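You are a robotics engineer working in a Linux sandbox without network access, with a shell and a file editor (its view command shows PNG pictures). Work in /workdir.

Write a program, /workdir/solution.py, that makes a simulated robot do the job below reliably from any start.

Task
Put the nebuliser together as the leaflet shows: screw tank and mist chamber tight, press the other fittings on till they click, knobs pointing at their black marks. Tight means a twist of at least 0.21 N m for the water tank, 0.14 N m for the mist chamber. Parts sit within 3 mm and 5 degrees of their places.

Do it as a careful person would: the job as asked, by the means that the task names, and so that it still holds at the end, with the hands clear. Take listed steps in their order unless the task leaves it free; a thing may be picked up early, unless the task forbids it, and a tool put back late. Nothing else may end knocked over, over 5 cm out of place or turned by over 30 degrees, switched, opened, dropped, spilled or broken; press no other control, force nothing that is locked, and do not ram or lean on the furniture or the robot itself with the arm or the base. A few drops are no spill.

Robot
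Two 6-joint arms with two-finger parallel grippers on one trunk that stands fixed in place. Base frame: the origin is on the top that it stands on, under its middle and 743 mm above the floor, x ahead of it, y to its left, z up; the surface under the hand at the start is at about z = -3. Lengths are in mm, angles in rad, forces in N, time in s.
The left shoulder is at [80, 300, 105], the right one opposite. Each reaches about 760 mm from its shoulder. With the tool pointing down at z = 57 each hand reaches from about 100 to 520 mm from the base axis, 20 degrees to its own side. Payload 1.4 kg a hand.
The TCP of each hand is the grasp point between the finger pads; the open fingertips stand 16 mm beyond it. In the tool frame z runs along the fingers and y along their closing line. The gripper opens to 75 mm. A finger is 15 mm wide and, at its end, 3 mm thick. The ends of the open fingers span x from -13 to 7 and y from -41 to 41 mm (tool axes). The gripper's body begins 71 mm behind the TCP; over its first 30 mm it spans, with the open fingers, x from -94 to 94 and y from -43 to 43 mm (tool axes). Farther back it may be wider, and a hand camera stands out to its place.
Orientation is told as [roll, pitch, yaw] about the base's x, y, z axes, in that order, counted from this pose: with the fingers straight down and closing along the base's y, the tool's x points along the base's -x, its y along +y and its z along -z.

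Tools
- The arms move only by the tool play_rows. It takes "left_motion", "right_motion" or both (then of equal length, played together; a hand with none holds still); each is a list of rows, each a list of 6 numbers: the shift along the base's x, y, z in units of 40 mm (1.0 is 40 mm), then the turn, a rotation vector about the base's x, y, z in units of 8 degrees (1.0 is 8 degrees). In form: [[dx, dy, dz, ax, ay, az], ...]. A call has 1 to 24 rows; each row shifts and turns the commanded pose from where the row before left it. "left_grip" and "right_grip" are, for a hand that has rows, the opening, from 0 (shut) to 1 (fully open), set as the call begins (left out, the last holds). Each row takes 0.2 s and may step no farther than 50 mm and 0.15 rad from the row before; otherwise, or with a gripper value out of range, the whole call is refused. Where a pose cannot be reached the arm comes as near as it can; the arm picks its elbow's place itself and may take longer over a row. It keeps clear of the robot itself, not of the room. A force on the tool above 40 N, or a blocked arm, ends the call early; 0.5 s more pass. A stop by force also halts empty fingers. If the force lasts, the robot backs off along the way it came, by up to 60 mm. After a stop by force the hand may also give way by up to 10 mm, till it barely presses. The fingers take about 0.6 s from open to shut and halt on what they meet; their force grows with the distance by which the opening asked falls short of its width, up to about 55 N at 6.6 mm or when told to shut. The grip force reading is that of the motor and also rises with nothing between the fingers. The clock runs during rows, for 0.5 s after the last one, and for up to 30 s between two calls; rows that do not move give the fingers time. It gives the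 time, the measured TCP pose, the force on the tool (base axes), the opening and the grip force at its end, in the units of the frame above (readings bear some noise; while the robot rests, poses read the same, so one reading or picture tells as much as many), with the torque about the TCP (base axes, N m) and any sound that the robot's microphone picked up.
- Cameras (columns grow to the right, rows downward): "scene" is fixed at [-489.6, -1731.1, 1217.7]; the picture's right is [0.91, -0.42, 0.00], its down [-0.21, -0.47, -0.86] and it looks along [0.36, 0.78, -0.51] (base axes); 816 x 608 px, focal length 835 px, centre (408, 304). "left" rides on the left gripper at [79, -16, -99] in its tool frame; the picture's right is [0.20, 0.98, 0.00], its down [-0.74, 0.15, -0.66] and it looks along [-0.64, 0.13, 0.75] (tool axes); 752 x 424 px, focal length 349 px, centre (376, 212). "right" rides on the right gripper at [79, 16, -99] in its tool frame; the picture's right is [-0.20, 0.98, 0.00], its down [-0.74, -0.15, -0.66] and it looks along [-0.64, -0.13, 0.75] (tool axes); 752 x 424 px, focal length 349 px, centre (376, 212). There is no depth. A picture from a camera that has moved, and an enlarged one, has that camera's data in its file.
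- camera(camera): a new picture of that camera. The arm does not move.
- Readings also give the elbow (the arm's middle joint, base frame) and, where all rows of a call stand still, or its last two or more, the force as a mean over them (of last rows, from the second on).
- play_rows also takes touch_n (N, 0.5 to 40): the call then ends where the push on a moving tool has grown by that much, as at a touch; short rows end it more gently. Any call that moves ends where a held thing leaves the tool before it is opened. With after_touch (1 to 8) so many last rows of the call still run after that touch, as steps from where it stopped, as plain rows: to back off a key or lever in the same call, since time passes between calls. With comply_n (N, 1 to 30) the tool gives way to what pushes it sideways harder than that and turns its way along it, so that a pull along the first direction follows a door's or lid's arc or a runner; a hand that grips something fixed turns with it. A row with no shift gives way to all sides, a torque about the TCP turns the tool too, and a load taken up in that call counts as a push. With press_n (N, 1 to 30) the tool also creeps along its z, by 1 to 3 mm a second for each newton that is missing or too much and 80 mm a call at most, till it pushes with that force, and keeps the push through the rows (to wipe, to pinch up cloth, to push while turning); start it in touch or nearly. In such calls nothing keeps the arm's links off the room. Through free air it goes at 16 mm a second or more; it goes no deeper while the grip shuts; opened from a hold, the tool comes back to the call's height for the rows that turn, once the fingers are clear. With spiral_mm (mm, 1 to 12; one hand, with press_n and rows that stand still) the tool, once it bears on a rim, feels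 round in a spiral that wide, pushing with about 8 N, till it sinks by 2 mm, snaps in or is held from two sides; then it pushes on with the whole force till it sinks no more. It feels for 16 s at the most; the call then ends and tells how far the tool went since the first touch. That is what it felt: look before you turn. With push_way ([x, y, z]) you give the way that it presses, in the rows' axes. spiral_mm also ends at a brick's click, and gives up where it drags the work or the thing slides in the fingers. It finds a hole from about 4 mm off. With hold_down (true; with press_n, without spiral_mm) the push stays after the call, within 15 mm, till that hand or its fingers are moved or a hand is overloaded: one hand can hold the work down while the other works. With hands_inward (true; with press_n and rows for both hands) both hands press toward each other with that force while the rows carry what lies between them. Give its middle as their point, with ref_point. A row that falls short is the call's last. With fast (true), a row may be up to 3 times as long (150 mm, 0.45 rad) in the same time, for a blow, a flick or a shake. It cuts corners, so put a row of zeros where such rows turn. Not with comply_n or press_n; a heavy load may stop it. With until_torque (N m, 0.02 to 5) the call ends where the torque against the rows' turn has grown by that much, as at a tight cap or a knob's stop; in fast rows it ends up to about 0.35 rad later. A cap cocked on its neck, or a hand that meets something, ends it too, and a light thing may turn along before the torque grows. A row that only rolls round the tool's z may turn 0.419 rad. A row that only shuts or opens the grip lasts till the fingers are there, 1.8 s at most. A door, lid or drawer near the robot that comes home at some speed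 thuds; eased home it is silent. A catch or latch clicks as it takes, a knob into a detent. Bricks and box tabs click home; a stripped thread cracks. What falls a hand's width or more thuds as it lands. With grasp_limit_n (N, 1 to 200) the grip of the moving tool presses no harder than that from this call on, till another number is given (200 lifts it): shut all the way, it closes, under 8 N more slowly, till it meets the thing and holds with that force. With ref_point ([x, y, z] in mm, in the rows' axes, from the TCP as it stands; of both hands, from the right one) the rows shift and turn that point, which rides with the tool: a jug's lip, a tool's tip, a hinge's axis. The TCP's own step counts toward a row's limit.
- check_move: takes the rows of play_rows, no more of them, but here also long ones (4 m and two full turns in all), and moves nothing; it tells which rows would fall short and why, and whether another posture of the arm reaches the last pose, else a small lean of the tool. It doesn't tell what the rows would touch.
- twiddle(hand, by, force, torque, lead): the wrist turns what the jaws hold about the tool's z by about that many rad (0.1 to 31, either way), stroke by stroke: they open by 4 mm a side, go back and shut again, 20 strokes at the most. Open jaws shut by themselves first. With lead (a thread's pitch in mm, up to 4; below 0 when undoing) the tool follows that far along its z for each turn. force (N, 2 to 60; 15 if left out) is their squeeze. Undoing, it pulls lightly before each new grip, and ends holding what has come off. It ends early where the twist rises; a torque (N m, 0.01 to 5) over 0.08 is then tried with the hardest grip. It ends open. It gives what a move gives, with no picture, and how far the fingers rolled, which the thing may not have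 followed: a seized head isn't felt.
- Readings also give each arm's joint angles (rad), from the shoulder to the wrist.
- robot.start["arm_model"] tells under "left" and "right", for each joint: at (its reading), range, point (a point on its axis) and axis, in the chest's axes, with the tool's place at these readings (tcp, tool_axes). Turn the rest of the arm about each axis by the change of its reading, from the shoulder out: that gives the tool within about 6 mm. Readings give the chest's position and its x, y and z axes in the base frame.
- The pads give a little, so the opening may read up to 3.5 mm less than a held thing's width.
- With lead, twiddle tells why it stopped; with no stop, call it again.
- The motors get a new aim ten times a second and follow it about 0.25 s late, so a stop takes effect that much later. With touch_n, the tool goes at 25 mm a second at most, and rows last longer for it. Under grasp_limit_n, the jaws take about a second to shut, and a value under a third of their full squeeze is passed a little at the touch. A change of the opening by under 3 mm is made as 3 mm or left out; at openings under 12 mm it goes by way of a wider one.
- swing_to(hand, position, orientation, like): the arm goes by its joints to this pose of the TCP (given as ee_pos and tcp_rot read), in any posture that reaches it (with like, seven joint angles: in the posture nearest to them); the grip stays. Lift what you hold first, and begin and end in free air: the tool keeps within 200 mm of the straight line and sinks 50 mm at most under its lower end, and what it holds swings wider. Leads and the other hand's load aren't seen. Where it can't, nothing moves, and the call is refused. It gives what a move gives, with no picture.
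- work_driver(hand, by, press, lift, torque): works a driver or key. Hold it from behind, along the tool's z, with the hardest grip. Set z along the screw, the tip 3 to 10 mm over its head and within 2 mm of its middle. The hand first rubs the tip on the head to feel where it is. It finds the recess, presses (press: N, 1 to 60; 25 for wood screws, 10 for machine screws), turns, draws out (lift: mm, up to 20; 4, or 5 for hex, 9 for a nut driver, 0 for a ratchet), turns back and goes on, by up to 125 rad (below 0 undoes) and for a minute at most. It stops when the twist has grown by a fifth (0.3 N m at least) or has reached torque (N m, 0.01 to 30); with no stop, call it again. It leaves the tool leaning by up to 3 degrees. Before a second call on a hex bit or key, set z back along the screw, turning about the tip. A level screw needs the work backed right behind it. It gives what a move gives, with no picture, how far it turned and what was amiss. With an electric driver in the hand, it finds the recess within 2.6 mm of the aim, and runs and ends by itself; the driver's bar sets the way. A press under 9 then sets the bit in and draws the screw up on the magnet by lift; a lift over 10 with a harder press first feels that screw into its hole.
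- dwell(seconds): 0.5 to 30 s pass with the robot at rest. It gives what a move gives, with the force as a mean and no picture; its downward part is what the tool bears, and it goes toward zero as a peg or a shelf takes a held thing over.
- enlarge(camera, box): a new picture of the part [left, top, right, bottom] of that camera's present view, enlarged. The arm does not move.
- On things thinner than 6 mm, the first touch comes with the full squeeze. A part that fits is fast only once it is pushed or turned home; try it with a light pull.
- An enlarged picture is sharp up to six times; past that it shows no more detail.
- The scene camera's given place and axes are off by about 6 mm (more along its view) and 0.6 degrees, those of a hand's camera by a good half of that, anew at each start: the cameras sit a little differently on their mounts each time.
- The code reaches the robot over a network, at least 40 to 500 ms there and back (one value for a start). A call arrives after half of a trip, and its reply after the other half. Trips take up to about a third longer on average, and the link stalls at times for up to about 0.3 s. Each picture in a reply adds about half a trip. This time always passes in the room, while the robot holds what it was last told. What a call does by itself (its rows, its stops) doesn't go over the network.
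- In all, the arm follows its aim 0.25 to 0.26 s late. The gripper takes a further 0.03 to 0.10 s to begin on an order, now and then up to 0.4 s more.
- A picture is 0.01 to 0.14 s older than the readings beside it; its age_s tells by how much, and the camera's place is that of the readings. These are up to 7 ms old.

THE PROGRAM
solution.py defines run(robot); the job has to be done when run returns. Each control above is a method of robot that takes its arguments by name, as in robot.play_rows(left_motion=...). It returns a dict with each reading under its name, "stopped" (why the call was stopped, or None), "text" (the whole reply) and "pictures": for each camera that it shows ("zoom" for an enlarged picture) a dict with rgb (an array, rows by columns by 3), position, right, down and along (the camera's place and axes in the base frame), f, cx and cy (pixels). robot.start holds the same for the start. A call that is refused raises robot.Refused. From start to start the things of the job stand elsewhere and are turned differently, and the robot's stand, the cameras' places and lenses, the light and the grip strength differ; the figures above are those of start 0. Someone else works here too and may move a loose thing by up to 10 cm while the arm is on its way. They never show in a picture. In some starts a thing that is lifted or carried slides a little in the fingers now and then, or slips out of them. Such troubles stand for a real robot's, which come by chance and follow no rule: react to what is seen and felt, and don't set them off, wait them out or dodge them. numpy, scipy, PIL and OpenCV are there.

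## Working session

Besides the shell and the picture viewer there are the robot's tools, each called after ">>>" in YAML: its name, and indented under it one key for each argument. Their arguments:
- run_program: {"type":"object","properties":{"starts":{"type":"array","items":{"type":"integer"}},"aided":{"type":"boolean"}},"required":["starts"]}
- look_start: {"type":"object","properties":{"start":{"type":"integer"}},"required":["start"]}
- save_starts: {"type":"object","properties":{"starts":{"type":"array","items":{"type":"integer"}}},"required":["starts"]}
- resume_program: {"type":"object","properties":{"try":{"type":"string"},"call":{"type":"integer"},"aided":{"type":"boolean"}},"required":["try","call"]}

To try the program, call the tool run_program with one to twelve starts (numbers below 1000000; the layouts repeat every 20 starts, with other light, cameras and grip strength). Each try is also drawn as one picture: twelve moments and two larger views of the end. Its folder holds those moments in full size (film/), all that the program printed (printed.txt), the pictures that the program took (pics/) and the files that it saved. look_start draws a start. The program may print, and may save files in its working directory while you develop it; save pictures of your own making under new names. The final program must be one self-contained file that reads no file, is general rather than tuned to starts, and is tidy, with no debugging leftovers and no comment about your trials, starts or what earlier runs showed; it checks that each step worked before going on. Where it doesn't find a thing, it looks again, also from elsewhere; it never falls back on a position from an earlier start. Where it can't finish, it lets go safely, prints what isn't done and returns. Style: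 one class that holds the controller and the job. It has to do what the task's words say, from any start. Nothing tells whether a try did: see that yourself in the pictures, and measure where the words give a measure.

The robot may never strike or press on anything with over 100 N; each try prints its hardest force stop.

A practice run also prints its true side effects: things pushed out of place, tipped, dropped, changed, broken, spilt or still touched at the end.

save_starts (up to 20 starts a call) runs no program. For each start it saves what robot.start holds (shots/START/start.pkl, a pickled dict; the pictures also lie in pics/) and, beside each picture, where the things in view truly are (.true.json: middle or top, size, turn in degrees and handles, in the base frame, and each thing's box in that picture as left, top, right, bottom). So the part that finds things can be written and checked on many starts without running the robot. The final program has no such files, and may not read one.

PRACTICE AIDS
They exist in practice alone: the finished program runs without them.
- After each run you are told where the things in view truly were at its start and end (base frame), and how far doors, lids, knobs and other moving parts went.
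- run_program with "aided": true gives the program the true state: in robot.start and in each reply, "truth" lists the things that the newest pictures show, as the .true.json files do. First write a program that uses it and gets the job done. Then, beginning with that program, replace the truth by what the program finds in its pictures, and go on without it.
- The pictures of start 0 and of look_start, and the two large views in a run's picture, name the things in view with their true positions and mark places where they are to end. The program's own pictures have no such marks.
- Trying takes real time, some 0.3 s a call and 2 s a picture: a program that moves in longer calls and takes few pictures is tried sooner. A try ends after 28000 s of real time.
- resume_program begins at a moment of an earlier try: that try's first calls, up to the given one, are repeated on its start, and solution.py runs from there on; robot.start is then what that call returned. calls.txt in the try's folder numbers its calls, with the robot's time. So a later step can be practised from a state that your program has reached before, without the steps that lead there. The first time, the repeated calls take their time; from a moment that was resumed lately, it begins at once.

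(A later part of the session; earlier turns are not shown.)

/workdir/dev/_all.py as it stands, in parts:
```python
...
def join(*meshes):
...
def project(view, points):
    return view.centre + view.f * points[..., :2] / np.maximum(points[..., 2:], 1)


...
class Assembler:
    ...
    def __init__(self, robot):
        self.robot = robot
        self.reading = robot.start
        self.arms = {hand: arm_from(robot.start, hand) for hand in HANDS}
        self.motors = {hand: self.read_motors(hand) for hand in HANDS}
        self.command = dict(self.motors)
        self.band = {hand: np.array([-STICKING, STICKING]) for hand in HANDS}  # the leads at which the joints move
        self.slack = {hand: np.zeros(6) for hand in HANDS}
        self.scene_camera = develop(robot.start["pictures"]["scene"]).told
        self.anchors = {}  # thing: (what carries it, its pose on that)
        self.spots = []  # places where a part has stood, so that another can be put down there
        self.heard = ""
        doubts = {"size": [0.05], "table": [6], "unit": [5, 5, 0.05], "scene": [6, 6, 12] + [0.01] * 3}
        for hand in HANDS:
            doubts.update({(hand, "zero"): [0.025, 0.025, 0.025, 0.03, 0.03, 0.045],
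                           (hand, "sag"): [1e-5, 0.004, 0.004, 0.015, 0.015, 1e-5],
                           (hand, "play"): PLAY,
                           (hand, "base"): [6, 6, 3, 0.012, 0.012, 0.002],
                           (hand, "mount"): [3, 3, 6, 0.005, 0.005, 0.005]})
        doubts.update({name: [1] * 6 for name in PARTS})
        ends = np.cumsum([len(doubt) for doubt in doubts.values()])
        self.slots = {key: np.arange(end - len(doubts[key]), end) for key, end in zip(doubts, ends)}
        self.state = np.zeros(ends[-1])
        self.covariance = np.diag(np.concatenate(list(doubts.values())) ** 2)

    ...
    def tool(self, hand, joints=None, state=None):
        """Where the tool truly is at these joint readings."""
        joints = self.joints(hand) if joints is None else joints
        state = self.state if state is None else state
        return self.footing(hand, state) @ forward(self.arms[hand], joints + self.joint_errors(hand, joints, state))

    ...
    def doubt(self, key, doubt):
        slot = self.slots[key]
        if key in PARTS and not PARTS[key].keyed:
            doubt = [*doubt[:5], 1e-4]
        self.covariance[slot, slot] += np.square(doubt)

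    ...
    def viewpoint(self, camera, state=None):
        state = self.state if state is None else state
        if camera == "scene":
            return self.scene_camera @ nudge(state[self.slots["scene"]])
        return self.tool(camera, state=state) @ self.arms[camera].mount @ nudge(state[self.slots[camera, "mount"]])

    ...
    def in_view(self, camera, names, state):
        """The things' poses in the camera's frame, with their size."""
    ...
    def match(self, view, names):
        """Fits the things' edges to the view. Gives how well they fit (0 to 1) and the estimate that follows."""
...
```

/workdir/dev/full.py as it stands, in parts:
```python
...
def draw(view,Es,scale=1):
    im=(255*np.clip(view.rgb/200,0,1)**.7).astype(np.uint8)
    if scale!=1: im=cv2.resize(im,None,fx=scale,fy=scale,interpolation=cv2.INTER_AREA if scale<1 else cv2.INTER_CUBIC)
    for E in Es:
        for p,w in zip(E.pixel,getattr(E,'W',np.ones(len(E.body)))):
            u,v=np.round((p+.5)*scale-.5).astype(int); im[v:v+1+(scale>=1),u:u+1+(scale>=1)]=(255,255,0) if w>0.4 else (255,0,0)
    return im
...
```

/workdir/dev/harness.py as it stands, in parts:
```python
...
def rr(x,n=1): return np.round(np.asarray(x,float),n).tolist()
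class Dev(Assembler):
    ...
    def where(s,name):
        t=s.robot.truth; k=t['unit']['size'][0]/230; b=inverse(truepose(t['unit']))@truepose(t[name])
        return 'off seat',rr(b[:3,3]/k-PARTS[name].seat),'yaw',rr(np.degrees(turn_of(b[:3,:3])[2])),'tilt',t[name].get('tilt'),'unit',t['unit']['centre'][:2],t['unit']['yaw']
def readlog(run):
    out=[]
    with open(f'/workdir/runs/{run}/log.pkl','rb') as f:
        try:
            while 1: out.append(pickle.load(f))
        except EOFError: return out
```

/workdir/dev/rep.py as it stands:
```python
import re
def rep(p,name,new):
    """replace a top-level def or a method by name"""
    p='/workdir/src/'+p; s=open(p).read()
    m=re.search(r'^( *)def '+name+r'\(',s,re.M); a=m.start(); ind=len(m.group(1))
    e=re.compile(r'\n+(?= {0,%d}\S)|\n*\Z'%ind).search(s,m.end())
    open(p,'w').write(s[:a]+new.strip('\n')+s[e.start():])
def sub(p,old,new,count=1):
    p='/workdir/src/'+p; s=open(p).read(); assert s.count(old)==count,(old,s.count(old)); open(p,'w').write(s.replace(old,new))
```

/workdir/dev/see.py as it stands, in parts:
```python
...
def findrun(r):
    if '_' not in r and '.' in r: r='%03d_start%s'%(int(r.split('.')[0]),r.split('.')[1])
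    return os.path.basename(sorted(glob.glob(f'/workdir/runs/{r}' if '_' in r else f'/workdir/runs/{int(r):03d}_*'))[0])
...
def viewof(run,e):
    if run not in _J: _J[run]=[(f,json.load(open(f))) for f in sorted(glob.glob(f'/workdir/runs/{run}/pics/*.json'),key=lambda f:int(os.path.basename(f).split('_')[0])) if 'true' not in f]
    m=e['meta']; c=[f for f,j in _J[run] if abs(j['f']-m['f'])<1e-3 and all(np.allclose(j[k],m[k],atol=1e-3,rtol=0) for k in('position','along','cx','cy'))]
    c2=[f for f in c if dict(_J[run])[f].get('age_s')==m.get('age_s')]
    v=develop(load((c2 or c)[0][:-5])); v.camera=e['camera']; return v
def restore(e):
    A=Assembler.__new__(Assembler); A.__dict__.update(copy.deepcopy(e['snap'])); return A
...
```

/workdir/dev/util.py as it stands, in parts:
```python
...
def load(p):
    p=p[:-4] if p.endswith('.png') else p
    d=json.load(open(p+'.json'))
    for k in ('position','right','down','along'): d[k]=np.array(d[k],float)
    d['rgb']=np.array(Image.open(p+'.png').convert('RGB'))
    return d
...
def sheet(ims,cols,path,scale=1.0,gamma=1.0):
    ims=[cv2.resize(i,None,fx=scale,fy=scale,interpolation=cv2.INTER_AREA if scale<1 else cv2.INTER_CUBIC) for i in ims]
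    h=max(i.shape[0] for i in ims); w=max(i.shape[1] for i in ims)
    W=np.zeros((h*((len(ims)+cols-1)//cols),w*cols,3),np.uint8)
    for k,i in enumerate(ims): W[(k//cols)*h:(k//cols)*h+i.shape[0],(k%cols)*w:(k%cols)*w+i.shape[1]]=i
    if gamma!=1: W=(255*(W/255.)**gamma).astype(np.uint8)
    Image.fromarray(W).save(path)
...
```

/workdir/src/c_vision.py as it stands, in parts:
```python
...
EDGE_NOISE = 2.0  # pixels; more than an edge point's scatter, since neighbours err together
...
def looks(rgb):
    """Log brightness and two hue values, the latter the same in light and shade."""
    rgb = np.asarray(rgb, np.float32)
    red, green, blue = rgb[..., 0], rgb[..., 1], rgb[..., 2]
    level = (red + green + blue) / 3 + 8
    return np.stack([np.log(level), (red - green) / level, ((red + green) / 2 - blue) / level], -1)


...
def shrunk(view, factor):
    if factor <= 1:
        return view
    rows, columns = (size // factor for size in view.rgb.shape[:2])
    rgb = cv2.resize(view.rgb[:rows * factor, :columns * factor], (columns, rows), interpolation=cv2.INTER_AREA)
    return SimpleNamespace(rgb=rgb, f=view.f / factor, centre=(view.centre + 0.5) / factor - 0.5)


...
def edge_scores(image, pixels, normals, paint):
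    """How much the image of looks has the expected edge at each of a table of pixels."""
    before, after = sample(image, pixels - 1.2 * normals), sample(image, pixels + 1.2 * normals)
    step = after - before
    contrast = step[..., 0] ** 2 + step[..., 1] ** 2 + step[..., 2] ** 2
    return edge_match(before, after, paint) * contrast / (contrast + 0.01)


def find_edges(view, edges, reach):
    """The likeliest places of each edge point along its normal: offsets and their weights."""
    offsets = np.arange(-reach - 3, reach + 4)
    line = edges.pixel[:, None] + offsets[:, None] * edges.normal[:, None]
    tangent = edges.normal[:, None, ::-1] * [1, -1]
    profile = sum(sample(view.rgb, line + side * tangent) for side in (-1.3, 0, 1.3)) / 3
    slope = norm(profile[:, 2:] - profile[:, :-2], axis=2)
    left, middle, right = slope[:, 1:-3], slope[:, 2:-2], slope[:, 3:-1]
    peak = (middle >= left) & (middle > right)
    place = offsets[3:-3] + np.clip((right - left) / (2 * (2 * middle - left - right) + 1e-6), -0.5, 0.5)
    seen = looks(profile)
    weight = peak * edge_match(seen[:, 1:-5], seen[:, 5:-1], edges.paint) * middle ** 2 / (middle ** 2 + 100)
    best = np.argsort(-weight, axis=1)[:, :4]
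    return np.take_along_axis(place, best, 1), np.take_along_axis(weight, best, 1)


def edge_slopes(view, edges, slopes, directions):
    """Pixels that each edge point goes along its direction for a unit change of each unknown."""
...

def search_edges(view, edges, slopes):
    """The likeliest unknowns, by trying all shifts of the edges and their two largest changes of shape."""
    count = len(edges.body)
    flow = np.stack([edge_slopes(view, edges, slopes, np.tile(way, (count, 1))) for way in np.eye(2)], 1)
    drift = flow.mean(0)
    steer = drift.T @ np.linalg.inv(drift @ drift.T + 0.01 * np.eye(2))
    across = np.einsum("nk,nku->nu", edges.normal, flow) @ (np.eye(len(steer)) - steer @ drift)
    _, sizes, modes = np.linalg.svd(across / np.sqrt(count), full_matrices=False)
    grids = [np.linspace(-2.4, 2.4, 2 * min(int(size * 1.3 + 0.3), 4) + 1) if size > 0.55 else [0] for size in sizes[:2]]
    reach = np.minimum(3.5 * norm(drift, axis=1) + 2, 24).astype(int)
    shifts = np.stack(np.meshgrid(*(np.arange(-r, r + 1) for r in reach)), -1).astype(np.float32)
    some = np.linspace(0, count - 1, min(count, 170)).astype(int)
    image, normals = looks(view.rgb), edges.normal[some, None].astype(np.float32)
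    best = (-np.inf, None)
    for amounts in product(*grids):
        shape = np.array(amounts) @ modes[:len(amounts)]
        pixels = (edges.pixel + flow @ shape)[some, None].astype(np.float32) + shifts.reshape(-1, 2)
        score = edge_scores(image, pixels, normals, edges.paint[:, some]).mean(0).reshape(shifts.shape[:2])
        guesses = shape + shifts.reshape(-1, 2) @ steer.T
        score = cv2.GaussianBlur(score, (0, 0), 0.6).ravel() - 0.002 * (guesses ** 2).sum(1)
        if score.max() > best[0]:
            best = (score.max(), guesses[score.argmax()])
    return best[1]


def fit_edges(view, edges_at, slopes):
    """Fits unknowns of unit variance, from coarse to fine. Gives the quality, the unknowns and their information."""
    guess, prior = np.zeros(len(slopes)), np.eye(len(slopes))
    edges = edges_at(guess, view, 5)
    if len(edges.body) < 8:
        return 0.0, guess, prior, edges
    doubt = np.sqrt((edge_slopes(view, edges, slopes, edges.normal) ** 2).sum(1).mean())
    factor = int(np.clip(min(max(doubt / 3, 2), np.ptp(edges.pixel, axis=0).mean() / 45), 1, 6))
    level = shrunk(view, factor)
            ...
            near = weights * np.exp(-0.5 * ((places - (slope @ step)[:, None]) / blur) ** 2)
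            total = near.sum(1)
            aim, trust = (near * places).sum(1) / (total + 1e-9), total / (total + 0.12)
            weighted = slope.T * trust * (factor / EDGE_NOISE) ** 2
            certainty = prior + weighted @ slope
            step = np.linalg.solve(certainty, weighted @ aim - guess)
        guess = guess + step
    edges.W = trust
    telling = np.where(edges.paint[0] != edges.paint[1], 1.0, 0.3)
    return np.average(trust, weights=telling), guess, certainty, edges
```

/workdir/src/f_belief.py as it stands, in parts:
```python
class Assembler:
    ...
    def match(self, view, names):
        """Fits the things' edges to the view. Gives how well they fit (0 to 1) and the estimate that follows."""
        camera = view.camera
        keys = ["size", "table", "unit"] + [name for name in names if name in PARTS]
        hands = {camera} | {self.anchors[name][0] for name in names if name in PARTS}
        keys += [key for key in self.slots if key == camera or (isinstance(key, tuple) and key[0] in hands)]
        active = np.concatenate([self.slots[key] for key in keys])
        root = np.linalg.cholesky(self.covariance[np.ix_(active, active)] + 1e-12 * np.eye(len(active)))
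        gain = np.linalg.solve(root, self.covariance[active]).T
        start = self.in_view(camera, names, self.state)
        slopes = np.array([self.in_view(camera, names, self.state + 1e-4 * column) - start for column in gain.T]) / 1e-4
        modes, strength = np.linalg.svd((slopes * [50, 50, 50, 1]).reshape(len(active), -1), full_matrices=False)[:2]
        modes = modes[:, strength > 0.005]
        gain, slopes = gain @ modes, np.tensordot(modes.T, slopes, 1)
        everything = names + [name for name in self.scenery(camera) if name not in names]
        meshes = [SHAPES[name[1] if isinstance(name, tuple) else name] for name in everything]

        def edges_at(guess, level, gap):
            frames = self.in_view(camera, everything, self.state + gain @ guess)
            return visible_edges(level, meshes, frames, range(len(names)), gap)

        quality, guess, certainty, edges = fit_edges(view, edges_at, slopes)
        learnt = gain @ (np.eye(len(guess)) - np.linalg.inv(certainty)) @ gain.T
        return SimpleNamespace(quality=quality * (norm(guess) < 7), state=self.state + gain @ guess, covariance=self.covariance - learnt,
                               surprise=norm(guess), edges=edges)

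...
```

View /workdir/pics/a.png

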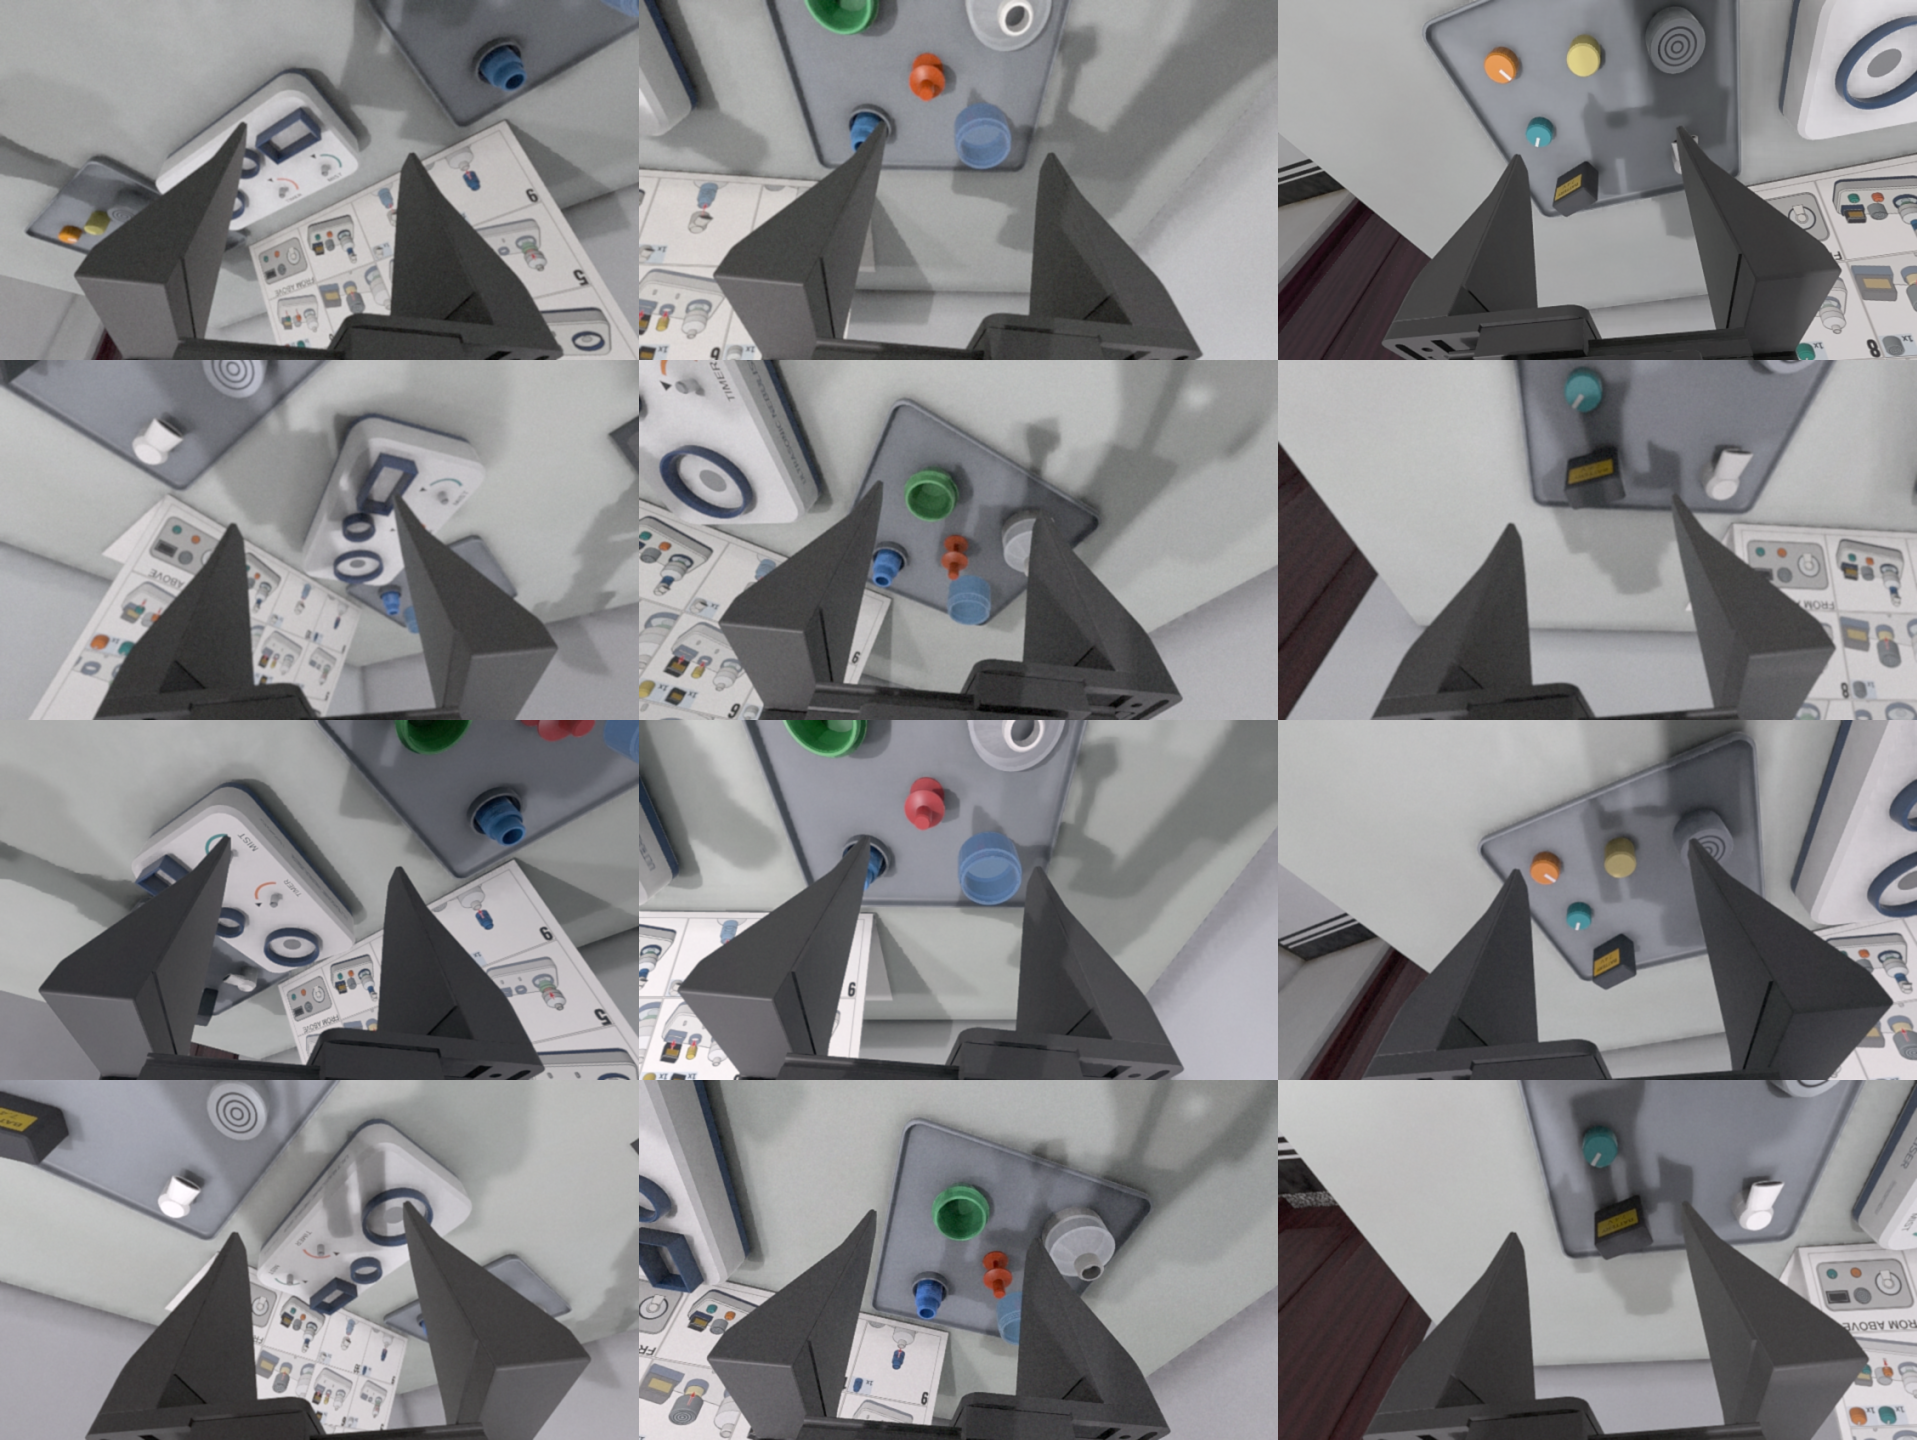

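```bash
cd /workdir/dev && cat > t_tmp.py <<'E'
from see import *
ims=[]
for r,ks in (('32.40',(0,1,3)),('32.45',(0,1,3))):
    run=findrun(r); L=[e for e in readlog(run) if e['kind']=='pic']
    for k in ks: ims.append(draw(viewof(run,L[k]),[],0.7))
sheet(ims,3,'../pics/a.png')
for e in L[4::2]:
    A=restore(e); V=A.viewpoint(e['camera']); print(rr(V[:3,3],0),rr(V[:3,2],2),rr(A.tool(e['camera'])[:3,3],0))
E
python t_tmp.py
```

```text
[146.0, 163.0, 270.0] [0.59, -0.42, -0.69] [220.0, 112.0, 179.0]
[187.0, 273.0, 257.0] [0.64, 0.13, -0.76] [265.0, 290.0, 158.0]
[253.0, 389.0, 259.0] [0.2, -0.62, -0.75] [279.0, 313.0, 160.0]
[195.0, 351.0, 257.0] [0.47, 0.46, -0.76] [252.0, 408.0, 159.0]
[144.0, 285.0, 229.0] [0.38, -0.54, -0.75] [192.0, 219.0, 132.0]
[234.0, 172.0, 270.0] [0.71, 0.12, -0.69] [322.0, 188.0, 180.0]
[263.0, 304.0, 259.0] [-0.01, 0.66, -0.75] [261.0, 385.0, 160.0]
[113.0, 118.0, 259.0] [0.39, -0.52, -0.76] [162.0, 55.0, 160.0]
[202.0, 179.0, 216.0] [-0.06, 0.73, -0.69] [193.0, 268.0, 126.0]
```

View /workdir/pics/a.png

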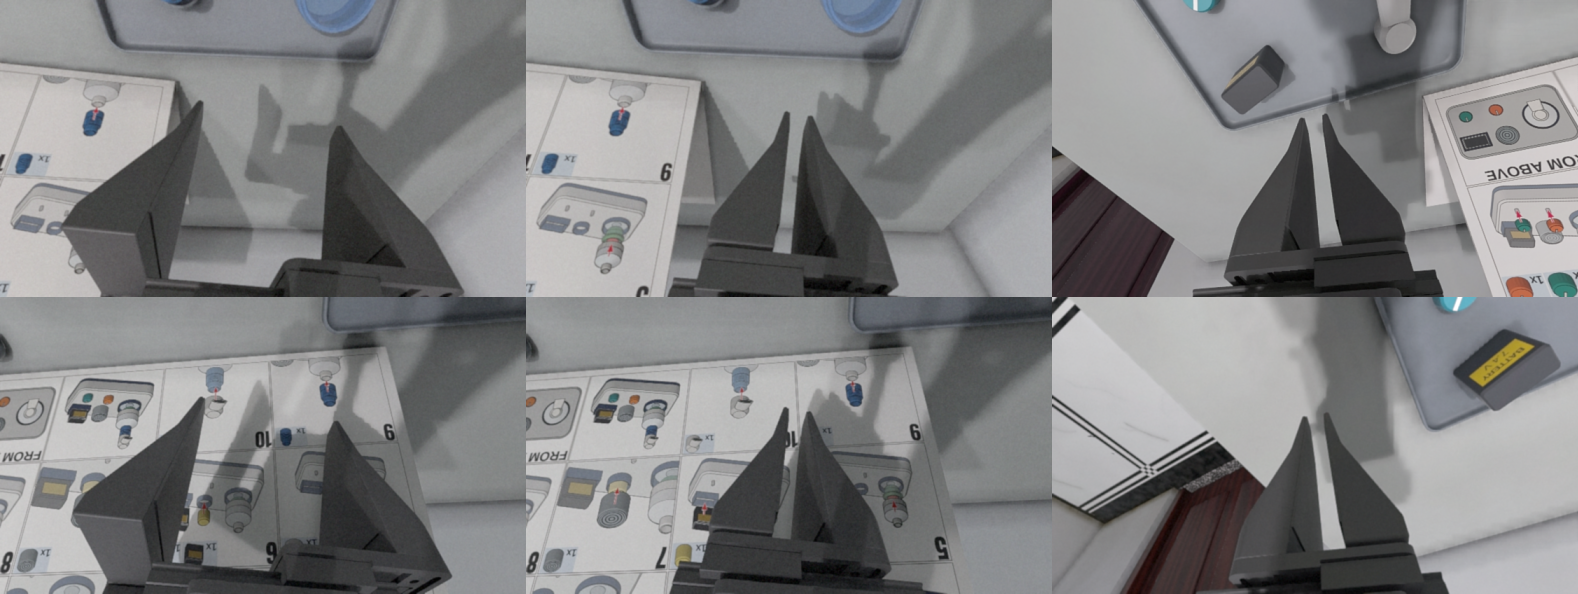

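```bash
cd /workdir/dev && cat > mkbench.py <<'E'
from see import *
rng=np.random.default_rng(1); B=[]
for s in (0,1,2,3,7,8,10):
    run=findrun(f'30.{s}'); L=readlog(run); pics={e['n']:e for e in L if e['kind']=='pic'}; P0=L[[e['kind'] for e in L].index('pic')]['snap']['covariance']
    seen={}; M=[e for e in L if e['kind']=='match' and e['q']>0.55 and e['pic'] in pics]
    for i in rng.permutation(len(M)):
        e=M[i]; n=e['names'][0]; A=restore(e)
        zoom=pics[e['pic']]['meta']['f']>420
        kind=('fing',) if isinstance(n,tuple) else (n,len(e['names'])>1,zoom) if n=='unit' else (n,A.anchors[n][0] in HANDS)
        seen[kind]=seen.get(kind,0)+1
        if seen[kind]>(3 if kind[0] in('unit','fing') else 1): continue
        v=viewof(run,pics[e['pic']]); m=A.match(v,e['names'])
        if m.quality<0.55: continue
        A.state,A.covariance=m.state,m.covariance; ref=A.in_view(v.camera,e['names'],A.state)
        if kind[0]=='fing' or kind==('unit',False,False): A.covariance=P0.copy(); tag=kind[0]+' wide'
        elif n=='unit': A.doubt('unit',UNIT_PUSHED); tag='unit pushed'
        else: A.doubt(n,STANDING if A.anchors[n][0]=='table' else SLID); tag=n
        B.append(dict(run=run,pic={k:pics[e['pic']][k] for k in('meta','camera','n')},snap=A.__dict__,names=e['names'],ref=ref,tag=tag,body=m.edges.body,local=m.edges.local,normal=m.edges.normal,q=m.quality))
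pickle.dump(B,open('bench.pkl','wb')); print(len(B))
E
cat > bench.py <<'E'
from see import *
from multiprocessing import Pool
cv2.setNumThreads(1)
B=pickle.load(open('bench.pkl','rb'))
def one(i):
    b=B[i]; A=restore(b); rng=np.random.default_rng(i+int(os.environ.get('S',0))); v=viewof(b['run'],b['pic'])
    w,V=np.linalg.eigh(A.covariance); A.state=A.state+1.15*V@(np.sqrt(np.maximum(w,0))*rng.normal(size=len(w)))
    t=time.process_time(); m=A.match(v,b['names']); t=time.process_time()-t
    F=A.in_view(v.camera,b['names'],m.state); h=np.c_[b['local'],np.ones(len(b['local']))]
    p,q=(np.einsum('nij,nj->ni',X[b['body']],h)[:,:3] for X in (F,b['ref']))
    d=((project(v,p)-project(v,q))*b['normal']).sum(1)*q[:,2]/v.f
    return np.sqrt((d**2).mean()),m.quality,b['q'],t,i
if __name__=='__main__':
    idx=[i for i,b in enumerate(B) if len(sys.argv)<2 or sys.argv[1] in b['tag']]
    R=np.array(Pool(2).map(one,idx)); out=[]
    for tag in dict.fromkeys(B[i]['tag'] for i in idx):
        r=R[[B[i]['tag']==tag for i in idx]]; bad=r[:,0]>0.8
        if bad.any(): out.append(f"{tag} {bad.sum()}/{len(r)}: "+' '.join('%d:%.1f(%.2f/%.2f)'%(x[4],*x[:3]) for x in sorted(r[bad],key=lambda x:-x[1])[:4]))
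    print('\n'.join(out)); print('bad',(R[:,0]>0.8).sum(),'of',len(R),'accepted bad',((R[:,0]>0.8)&(R[:,1]>0.5)).sum(),'time %.2f'%R[:,3].mean())
E
export OMP_NUM_THREADS=1 OPENBLAS_NUM_THREADS=1; time python mkbench.py && time python bench.py
```

```text
245
mouthpiece 2/11: 19:1.5(0.61/0.74) 116:2.4(0.29/0.69)
unit pushed 3/61: 144:3.7(0.34/0.73) 114:4.0(0.23/0.70) 3:5.3(0.15/0.75)
mist chamber 4/14: 180:2.6(0.64/0.67) 148:1.3(0.52/0.71) 129:2.1(0.51/0.71) 229:12.2(0.28/0.73)
battery pack 2/14: 177:0.9(0.57/0.69) 71:2.1(0.43/0.63)
water tank 1/14: 111:5.2(0.30/0.67)
air filter 3/14: 149:1.4(0.65/0.63) 182:1.4(0.62/0.66) 55:0.9(0.59/0.62)
mist knob 3/12: 79:1.4(0.48/0.70) 120:1.0(0.47/0.65) 17:1.1(0.47/0.73)
filter cover 2/12: 76:1.8(0.32/0.70) 123:1.0(0.31/0.66)
timer knob 1/12: 140:1.2(0.45/0.62)
pleated tube 1/11: 36:0.8(0.63/0.75)
bad 22 of 245 accepted bad 9 time 0.14
real	0m28.224s
user	0m27.851s
sys	0m1.202s

real	0m19.315s
user	0m35.287s
sys	0m2.409s
```

```bash
cd /workdir/dev && export OMP_NUM_THREADS=1 OPENBLAS_NUM_THREADS=1; python - <<'E'
from rep import *
rep('c_vision.py','search_edges','''
def widened(scores):
    """Score maps in which every ridge is a pixel broader on each side."""
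    return np.maximum(scores, 0.85 * cv2.dilate(scores.reshape(-1, scores.shape[-1]), None).reshape(scores.shape))


def edge_flow(view, edges, slopes):
    """Pixels that each edge point goes along the columns and the rows for a unit change of each unknown."""
    return np.array([edge_slopes(view, edges, slopes, np.tile(way, (len(edges.body), 1))) for way in np.eye(2)])


def search_edges(view, edges, slopes):
    """The likeliest unknowns. Many guesses climb the edge scores, which sharpen as fewer guesses are left."""
    some = np.linspace(0, len(edges.body) - 1, min(len(edges.body), 200)).astype(int)
    flow, weights = edge_flow(view, edges, slopes)[:, some].astype(np.float32), telling(edges)[some]
    reach = int(min(3.5 * norm(flow, axis=2).mean(1).max() + 2, 36))
    shifts = np.mgrid[-reach:reach + 1, -reach:reach + 1].reshape(2, -1).T
    maps = edge_scores(looks(view.rgb), np.float32(edges.pixel[some, None] + shifts), np.float32(edges.normal[some, None]),
                       edges.paint[:, some]).reshape(len(some), 2 * reach + 1, -1)
    maps = [np.pad(maps.astype(np.float32), ((0, 0), (4, 4), (4, 4)))]
    for _ in range(3):
        maps.append(widened(maps[-1]))
    side = maps[0].shape[1]

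    def rating(guesses, blur):
        column, row = np.clip(flow @ np.float32(guesses.T) + side / 2, 0, side - 1).astype(np.int32)
        scores = maps[blur].take((np.arange(len(some), dtype=np.int32)[:, None] * side + column) * side + row)
        return weights @ scores / weights.sum() - 0.002 * (guesses ** 2).sum(1)

    across = np.einsum("nk,knu->nu", edges.normal[some], flow)
    stiffness, modes = np.linalg.eigh(across.T @ across / len(some))
    random = np.random.default_rng(0)
    guesses = 1.2 * random.normal(size=(6000, len(slopes)))
    scores = rating(guesses, 3)
    for blur, count in ((3, 300), (2, 200), (2, 120), (1, 80), (1, 50), (1, 30), (0, 20), (0, 10)):
        steps = random.normal(size=(count, 3000 // count, len(slopes))) / np.sqrt(3 + 3 * stiffness / (blur + 0.6) ** 2)
        steps[:, 0] = 0
        tried = guesses[np.argsort(-scores)[:count], None] + steps @ modes.T
        scores = rating(tried.reshape(-1, len(slopes)), blur).reshape(count, -1)
        guesses, scores = tried[np.arange(count), scores.argmax(1)], scores.max(1)
    return guesses[scores.argmax()]
''')
sub('c_vision.py','''def find_edges(''','''def telling(edges):
    """Weights of edge points; those between two paints count most."""
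    return np.where(edges.paint[0] != edges.paint[1], 1.0, 0.3).astype(np.float32)


def find_edges(''')
sub('c_vision.py','''    telling = np.where(edges.paint[0] != edges.paint[1], 1.0, 0.3)
    return np.average(trust, weights=telling), guess''','''    return np.average(trust, weights=telling(edges)), guess''')
E
time python bench.py
```

```text
unit pushed 2/61: 191:4.5(0.63/0.76) 3:6.6(0.15/0.75)
mist chamber 2/14: 180:2.7(0.63/0.67) 229:3.1(0.28/0.73)
battery pack 3/14: 239:1.8(0.49/0.59) 115:5.3(0.39/0.58) 48:1.8(0.37/0.57)
air filter 2/14: 55:1.5(0.62/0.62) 63:5.9(0.43/0.74)
filter cover 1/12: 171:1.2(0.37/0.70)
timer knob 1/12: 140:1.2(0.44/0.62)
bad 11 of 245 accepted bad 3 time 0.10
real	0m15.353s
user	0m26.612s
sys	0m2.237s
```

```bash
cd /workdir/dev && export OMP_NUM_THREADS=1 OPENBLAS_NUM_THREADS=1; cat > bsee.py <<'E'
from bench import *
ims=[]
for i in map(int,sys.argv[1:]):
    b=B[i]; A=restore(b); rng=np.random.default_rng(i+int(os.environ.get('S',0))); v=viewof(b['run'],b['pic'])
    w,V=np.linalg.eigh(A.covariance); s0=A.state; A.state=A.state+1.15*V@(np.sqrt(np.maximum(w,0))*rng.normal(size=len(w)))
    m=A.match(v,b['names']); ims.append(draw(v,[m.edges],0.7)); print(i,b['tag'],rr((A.state-s0)[A.slots[b['names'][0]]],2),rr((m.state-s0)[A.slots[b['names'][0]]],2))
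sheet(ims,3,'../pics/a.png')
E
python bsee.py 191 3 180 239 115 55 63 171 140
```

```text
191 unit pushed [1.76, 6.62, 0.15] [1.27, 9.87, 0.14]
3 unit pushed [7.41, -8.3, 0.04] [19.36, -0.49, 0.03]
180 mist chamber [-6.67, -4.27, 0.69, 0.01, 0.0, 0.0] [-2.62, -3.14, 0.52, 0.01, 0.0, 0.0]
239 battery pack [1.95, 2.31, -6.02, 0.11, 0.05, -0.02] [-9.22, 1.98, 3.44, 0.0, 0.03, -0.03]
115 battery pack [4.29, 0.66, -4.37, -0.0, -0.23, 0.16] [7.68, -1.34, 4.87, -0.03, -0.25, -0.02]
55 air filter [1.09, 0.38, 2.01, -0.14, -0.09, -0.0] [-0.57, -1.66, 0.45, -0.13, 0.06, -0.0]
63 air filter [4.23, -2.26, -3.11, -0.0, -0.2, -0.0] [2.71, -1.94, 7.88, 0.28, -0.44, -0.0]
171 filter cover [5.26, 4.16, -9.19, -0.16, -0.03, 0.0] [0.77, 1.02, -2.67, -0.05, 0.06, 0.0]
140 timer knob [4.62, 3.96, 1.44, 0.14, -0.12, 0.05] [1.6, 0.56, -0.54, 0.1, -0.12, -0.06]
```

View /workdir/pics/a.png

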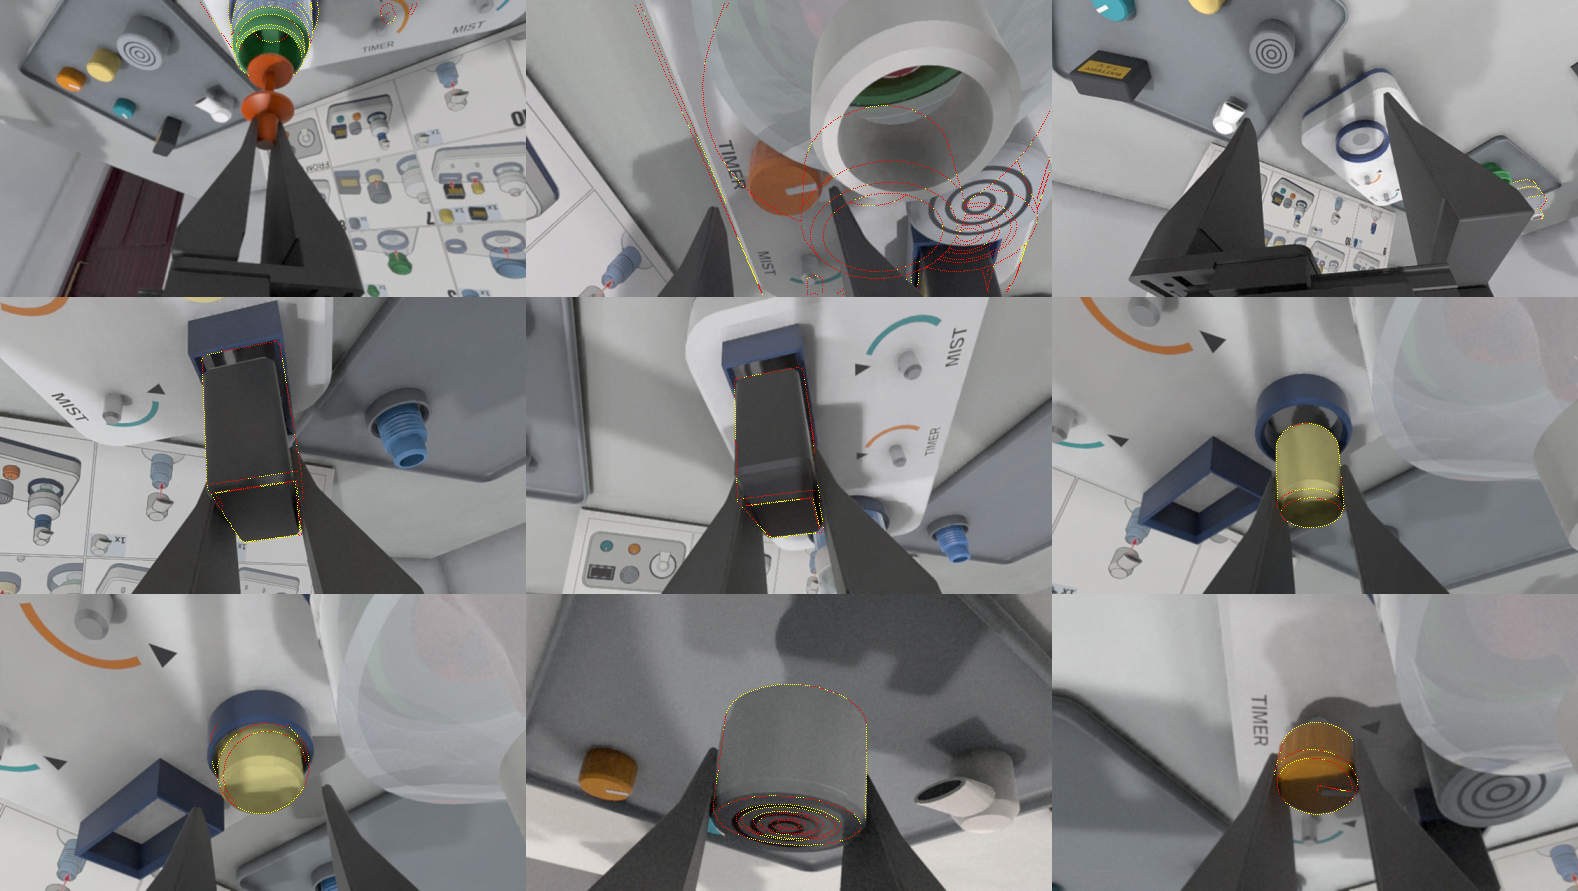

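```bash
cd /workdir/dev && export OMP_NUM_THREADS=1 OPENBLAS_NUM_THREADS=1; python - <<'E'
from rep import *
sub('c_vision.py','def search_edges(view, edges, slopes):','def search_edges(view, edges, slopes, drawn_at, random):')
sub('c_vision.py','flow @ np.float32(guesses.T)','flow @ np.float32(guesses - drawn_at).T')
sub('c_vision.py','''    random = np.random.default_rng(0)
    guesses = 1.2 * random.normal(size=(6000, len(slopes)))''','''    guesses = drawn_at * random.random((6000, 1)) + 1.2 * random.normal(size=(6000, len(slopes)))''')
rep('c_vision.py','fit_edges','''
def snap_edges(view, edges, slopes, guess, noise):
    """Draws the edges onto those of the picture nearby. Gives the unknowns, their information and the quality."""
    places, weights = find_edges(view, edges, 5)
    slope, step = edge_slopes(view, edges, slopes, edges.normal), np.zeros(len(guess))
    for blur in (2.0, 1.5, 1.2, 1.0, 0.8, 0.7, 0.7):
        near = weights * np.exp(-0.5 * ((places - (slope @ step)[:, None]) / blur) ** 2)
        total = near.sum(1)
        aim, trust = (near * places).sum(1) / (total + 1e-9), total / (total + 0.12)
        weighted = slope.T * trust / noise ** 2
        certainty = np.eye(len(guess)) + weighted @ slope
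        step = np.linalg.solve(certainty, weighted @ aim - guess)
    edges.W = trust
    quality = trust @ telling(edges) / (telling(edges).sum() + 2)
    return SimpleNamespace(guess=guess + step, certainty=certainty, quality=quality, edges=edges)


def fit_edges(view, edges_at, slopes):
    """Fits unknowns of unit variance from coarse to fine, anew from each result till two agree."""
    guess, random = np.zeros(len(slopes)), np.random.default_rng(0)
    edges = edges_at(guess, view, 5)
    fits = [SimpleNamespace(guess=guess, certainty=np.eye(len(guess)), quality=0.0, edges=edges)]
    if len(edges.body) < 8:
        return fits[0]
    doubt = np.sqrt((edge_slopes(view, edges, slopes, edges.normal) ** 2).sum(1).mean())
    coarse = int(np.clip(min(max(doubt / 3, 2), np.ptp(edges.pixel, axis=0).mean() / 45), 1, 6))
    levels = [shrunk(view, factor) for factor in [coarse] + [2] * (coarse > 2) + [1, 1]]
    while len(fits) < 3 or (len(fits) < 5 and norm(fits[-1].guess - fits[-2].guess) > 0.3):
        edges = edges_at(guess, levels[0], 1.5)
        if len(edges.body) < 8:
            break
        guess = search_edges(levels[0], edges, slopes, guess, random)
        for level in levels:
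            edges = edges_at(guess, level, 3 if level is view else 2)
            if len(edges.body) < 8:
                break
            fit = snap_edges(level, edges, slopes, guess, EDGE_NOISE * level.f / view.f)
            guess = fit.guess
        fits.append(fit if len(edges.body) >= 8 else fits[0])
    return max(fits, key=lambda fit: fit.quality - 0.002 * fit.guess @ fit.guess)
''')
sub('f_belief.py','''        quality, guess, certainty, edges = fit_edges(view, edges_at, slopes)
        learnt = gain @ (np.eye(len(guess)) - np.linalg.inv(certainty)) @ gain.T
        return SimpleNamespace(quality=quality * (norm(guess) < 7), state=self.state + gain @ guess, covariance=self.covariance - learnt,
                               surprise=norm(guess), edges=edges)''','''        fit = fit_edges(view, edges_at, slopes)
        learnt = gain @ (np.eye(len(fit.guess)) - np.linalg.inv(fit.certainty)) @ gain.T
        return SimpleNamespace(quality=fit.quality * (norm(fit.guess) < 7), state=self.state + gain @ fit.guess,
                               covariance=self.covariance - learnt, surprise=norm(fit.guess), edges=fit.edges)''')
E
time python bench.py; S=1000 python bench.py
```

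```text
mist chamber 1/14: 180:2.7(0.63/0.67)
battery pack 2/14: 239:1.9(0.50/0.59) 115:5.3(0.40/0.58)
air filter 2/14: 55:1.5(0.61/0.62) 63:5.9(0.45/0.74)
bad 5 of 245 accepted bad 2 time 0.18
mouthpiece 1/11: 215:2.8(0.55/0.67)
unit pushed 1/61: 3:7.1(0.15/0.75)
mist chamber 1/14: 180:2.8(0.59/0.67)
battery pack 2/14: 115:1.3(0.59/0.58) 239:2.0(0.55/0.59)
water tank 2/14: 125:5.5(0.41/0.63) 181:5.6(0.35/0.57)
air filter 3/14: 12:1.3(0.72/0.77) 182:1.4(0.62/0.66) 244:1.4(0.61/0.63)
mist knob 1/12: 17:1.0(0.48/0.73)
filter cover 1/12: 123:9.6(0.36/0.66)
bad 12 of 245 accepted bad 7 time 0.19
real	0m25.524s
user	0m46.197s
sys	0m3.641s
```

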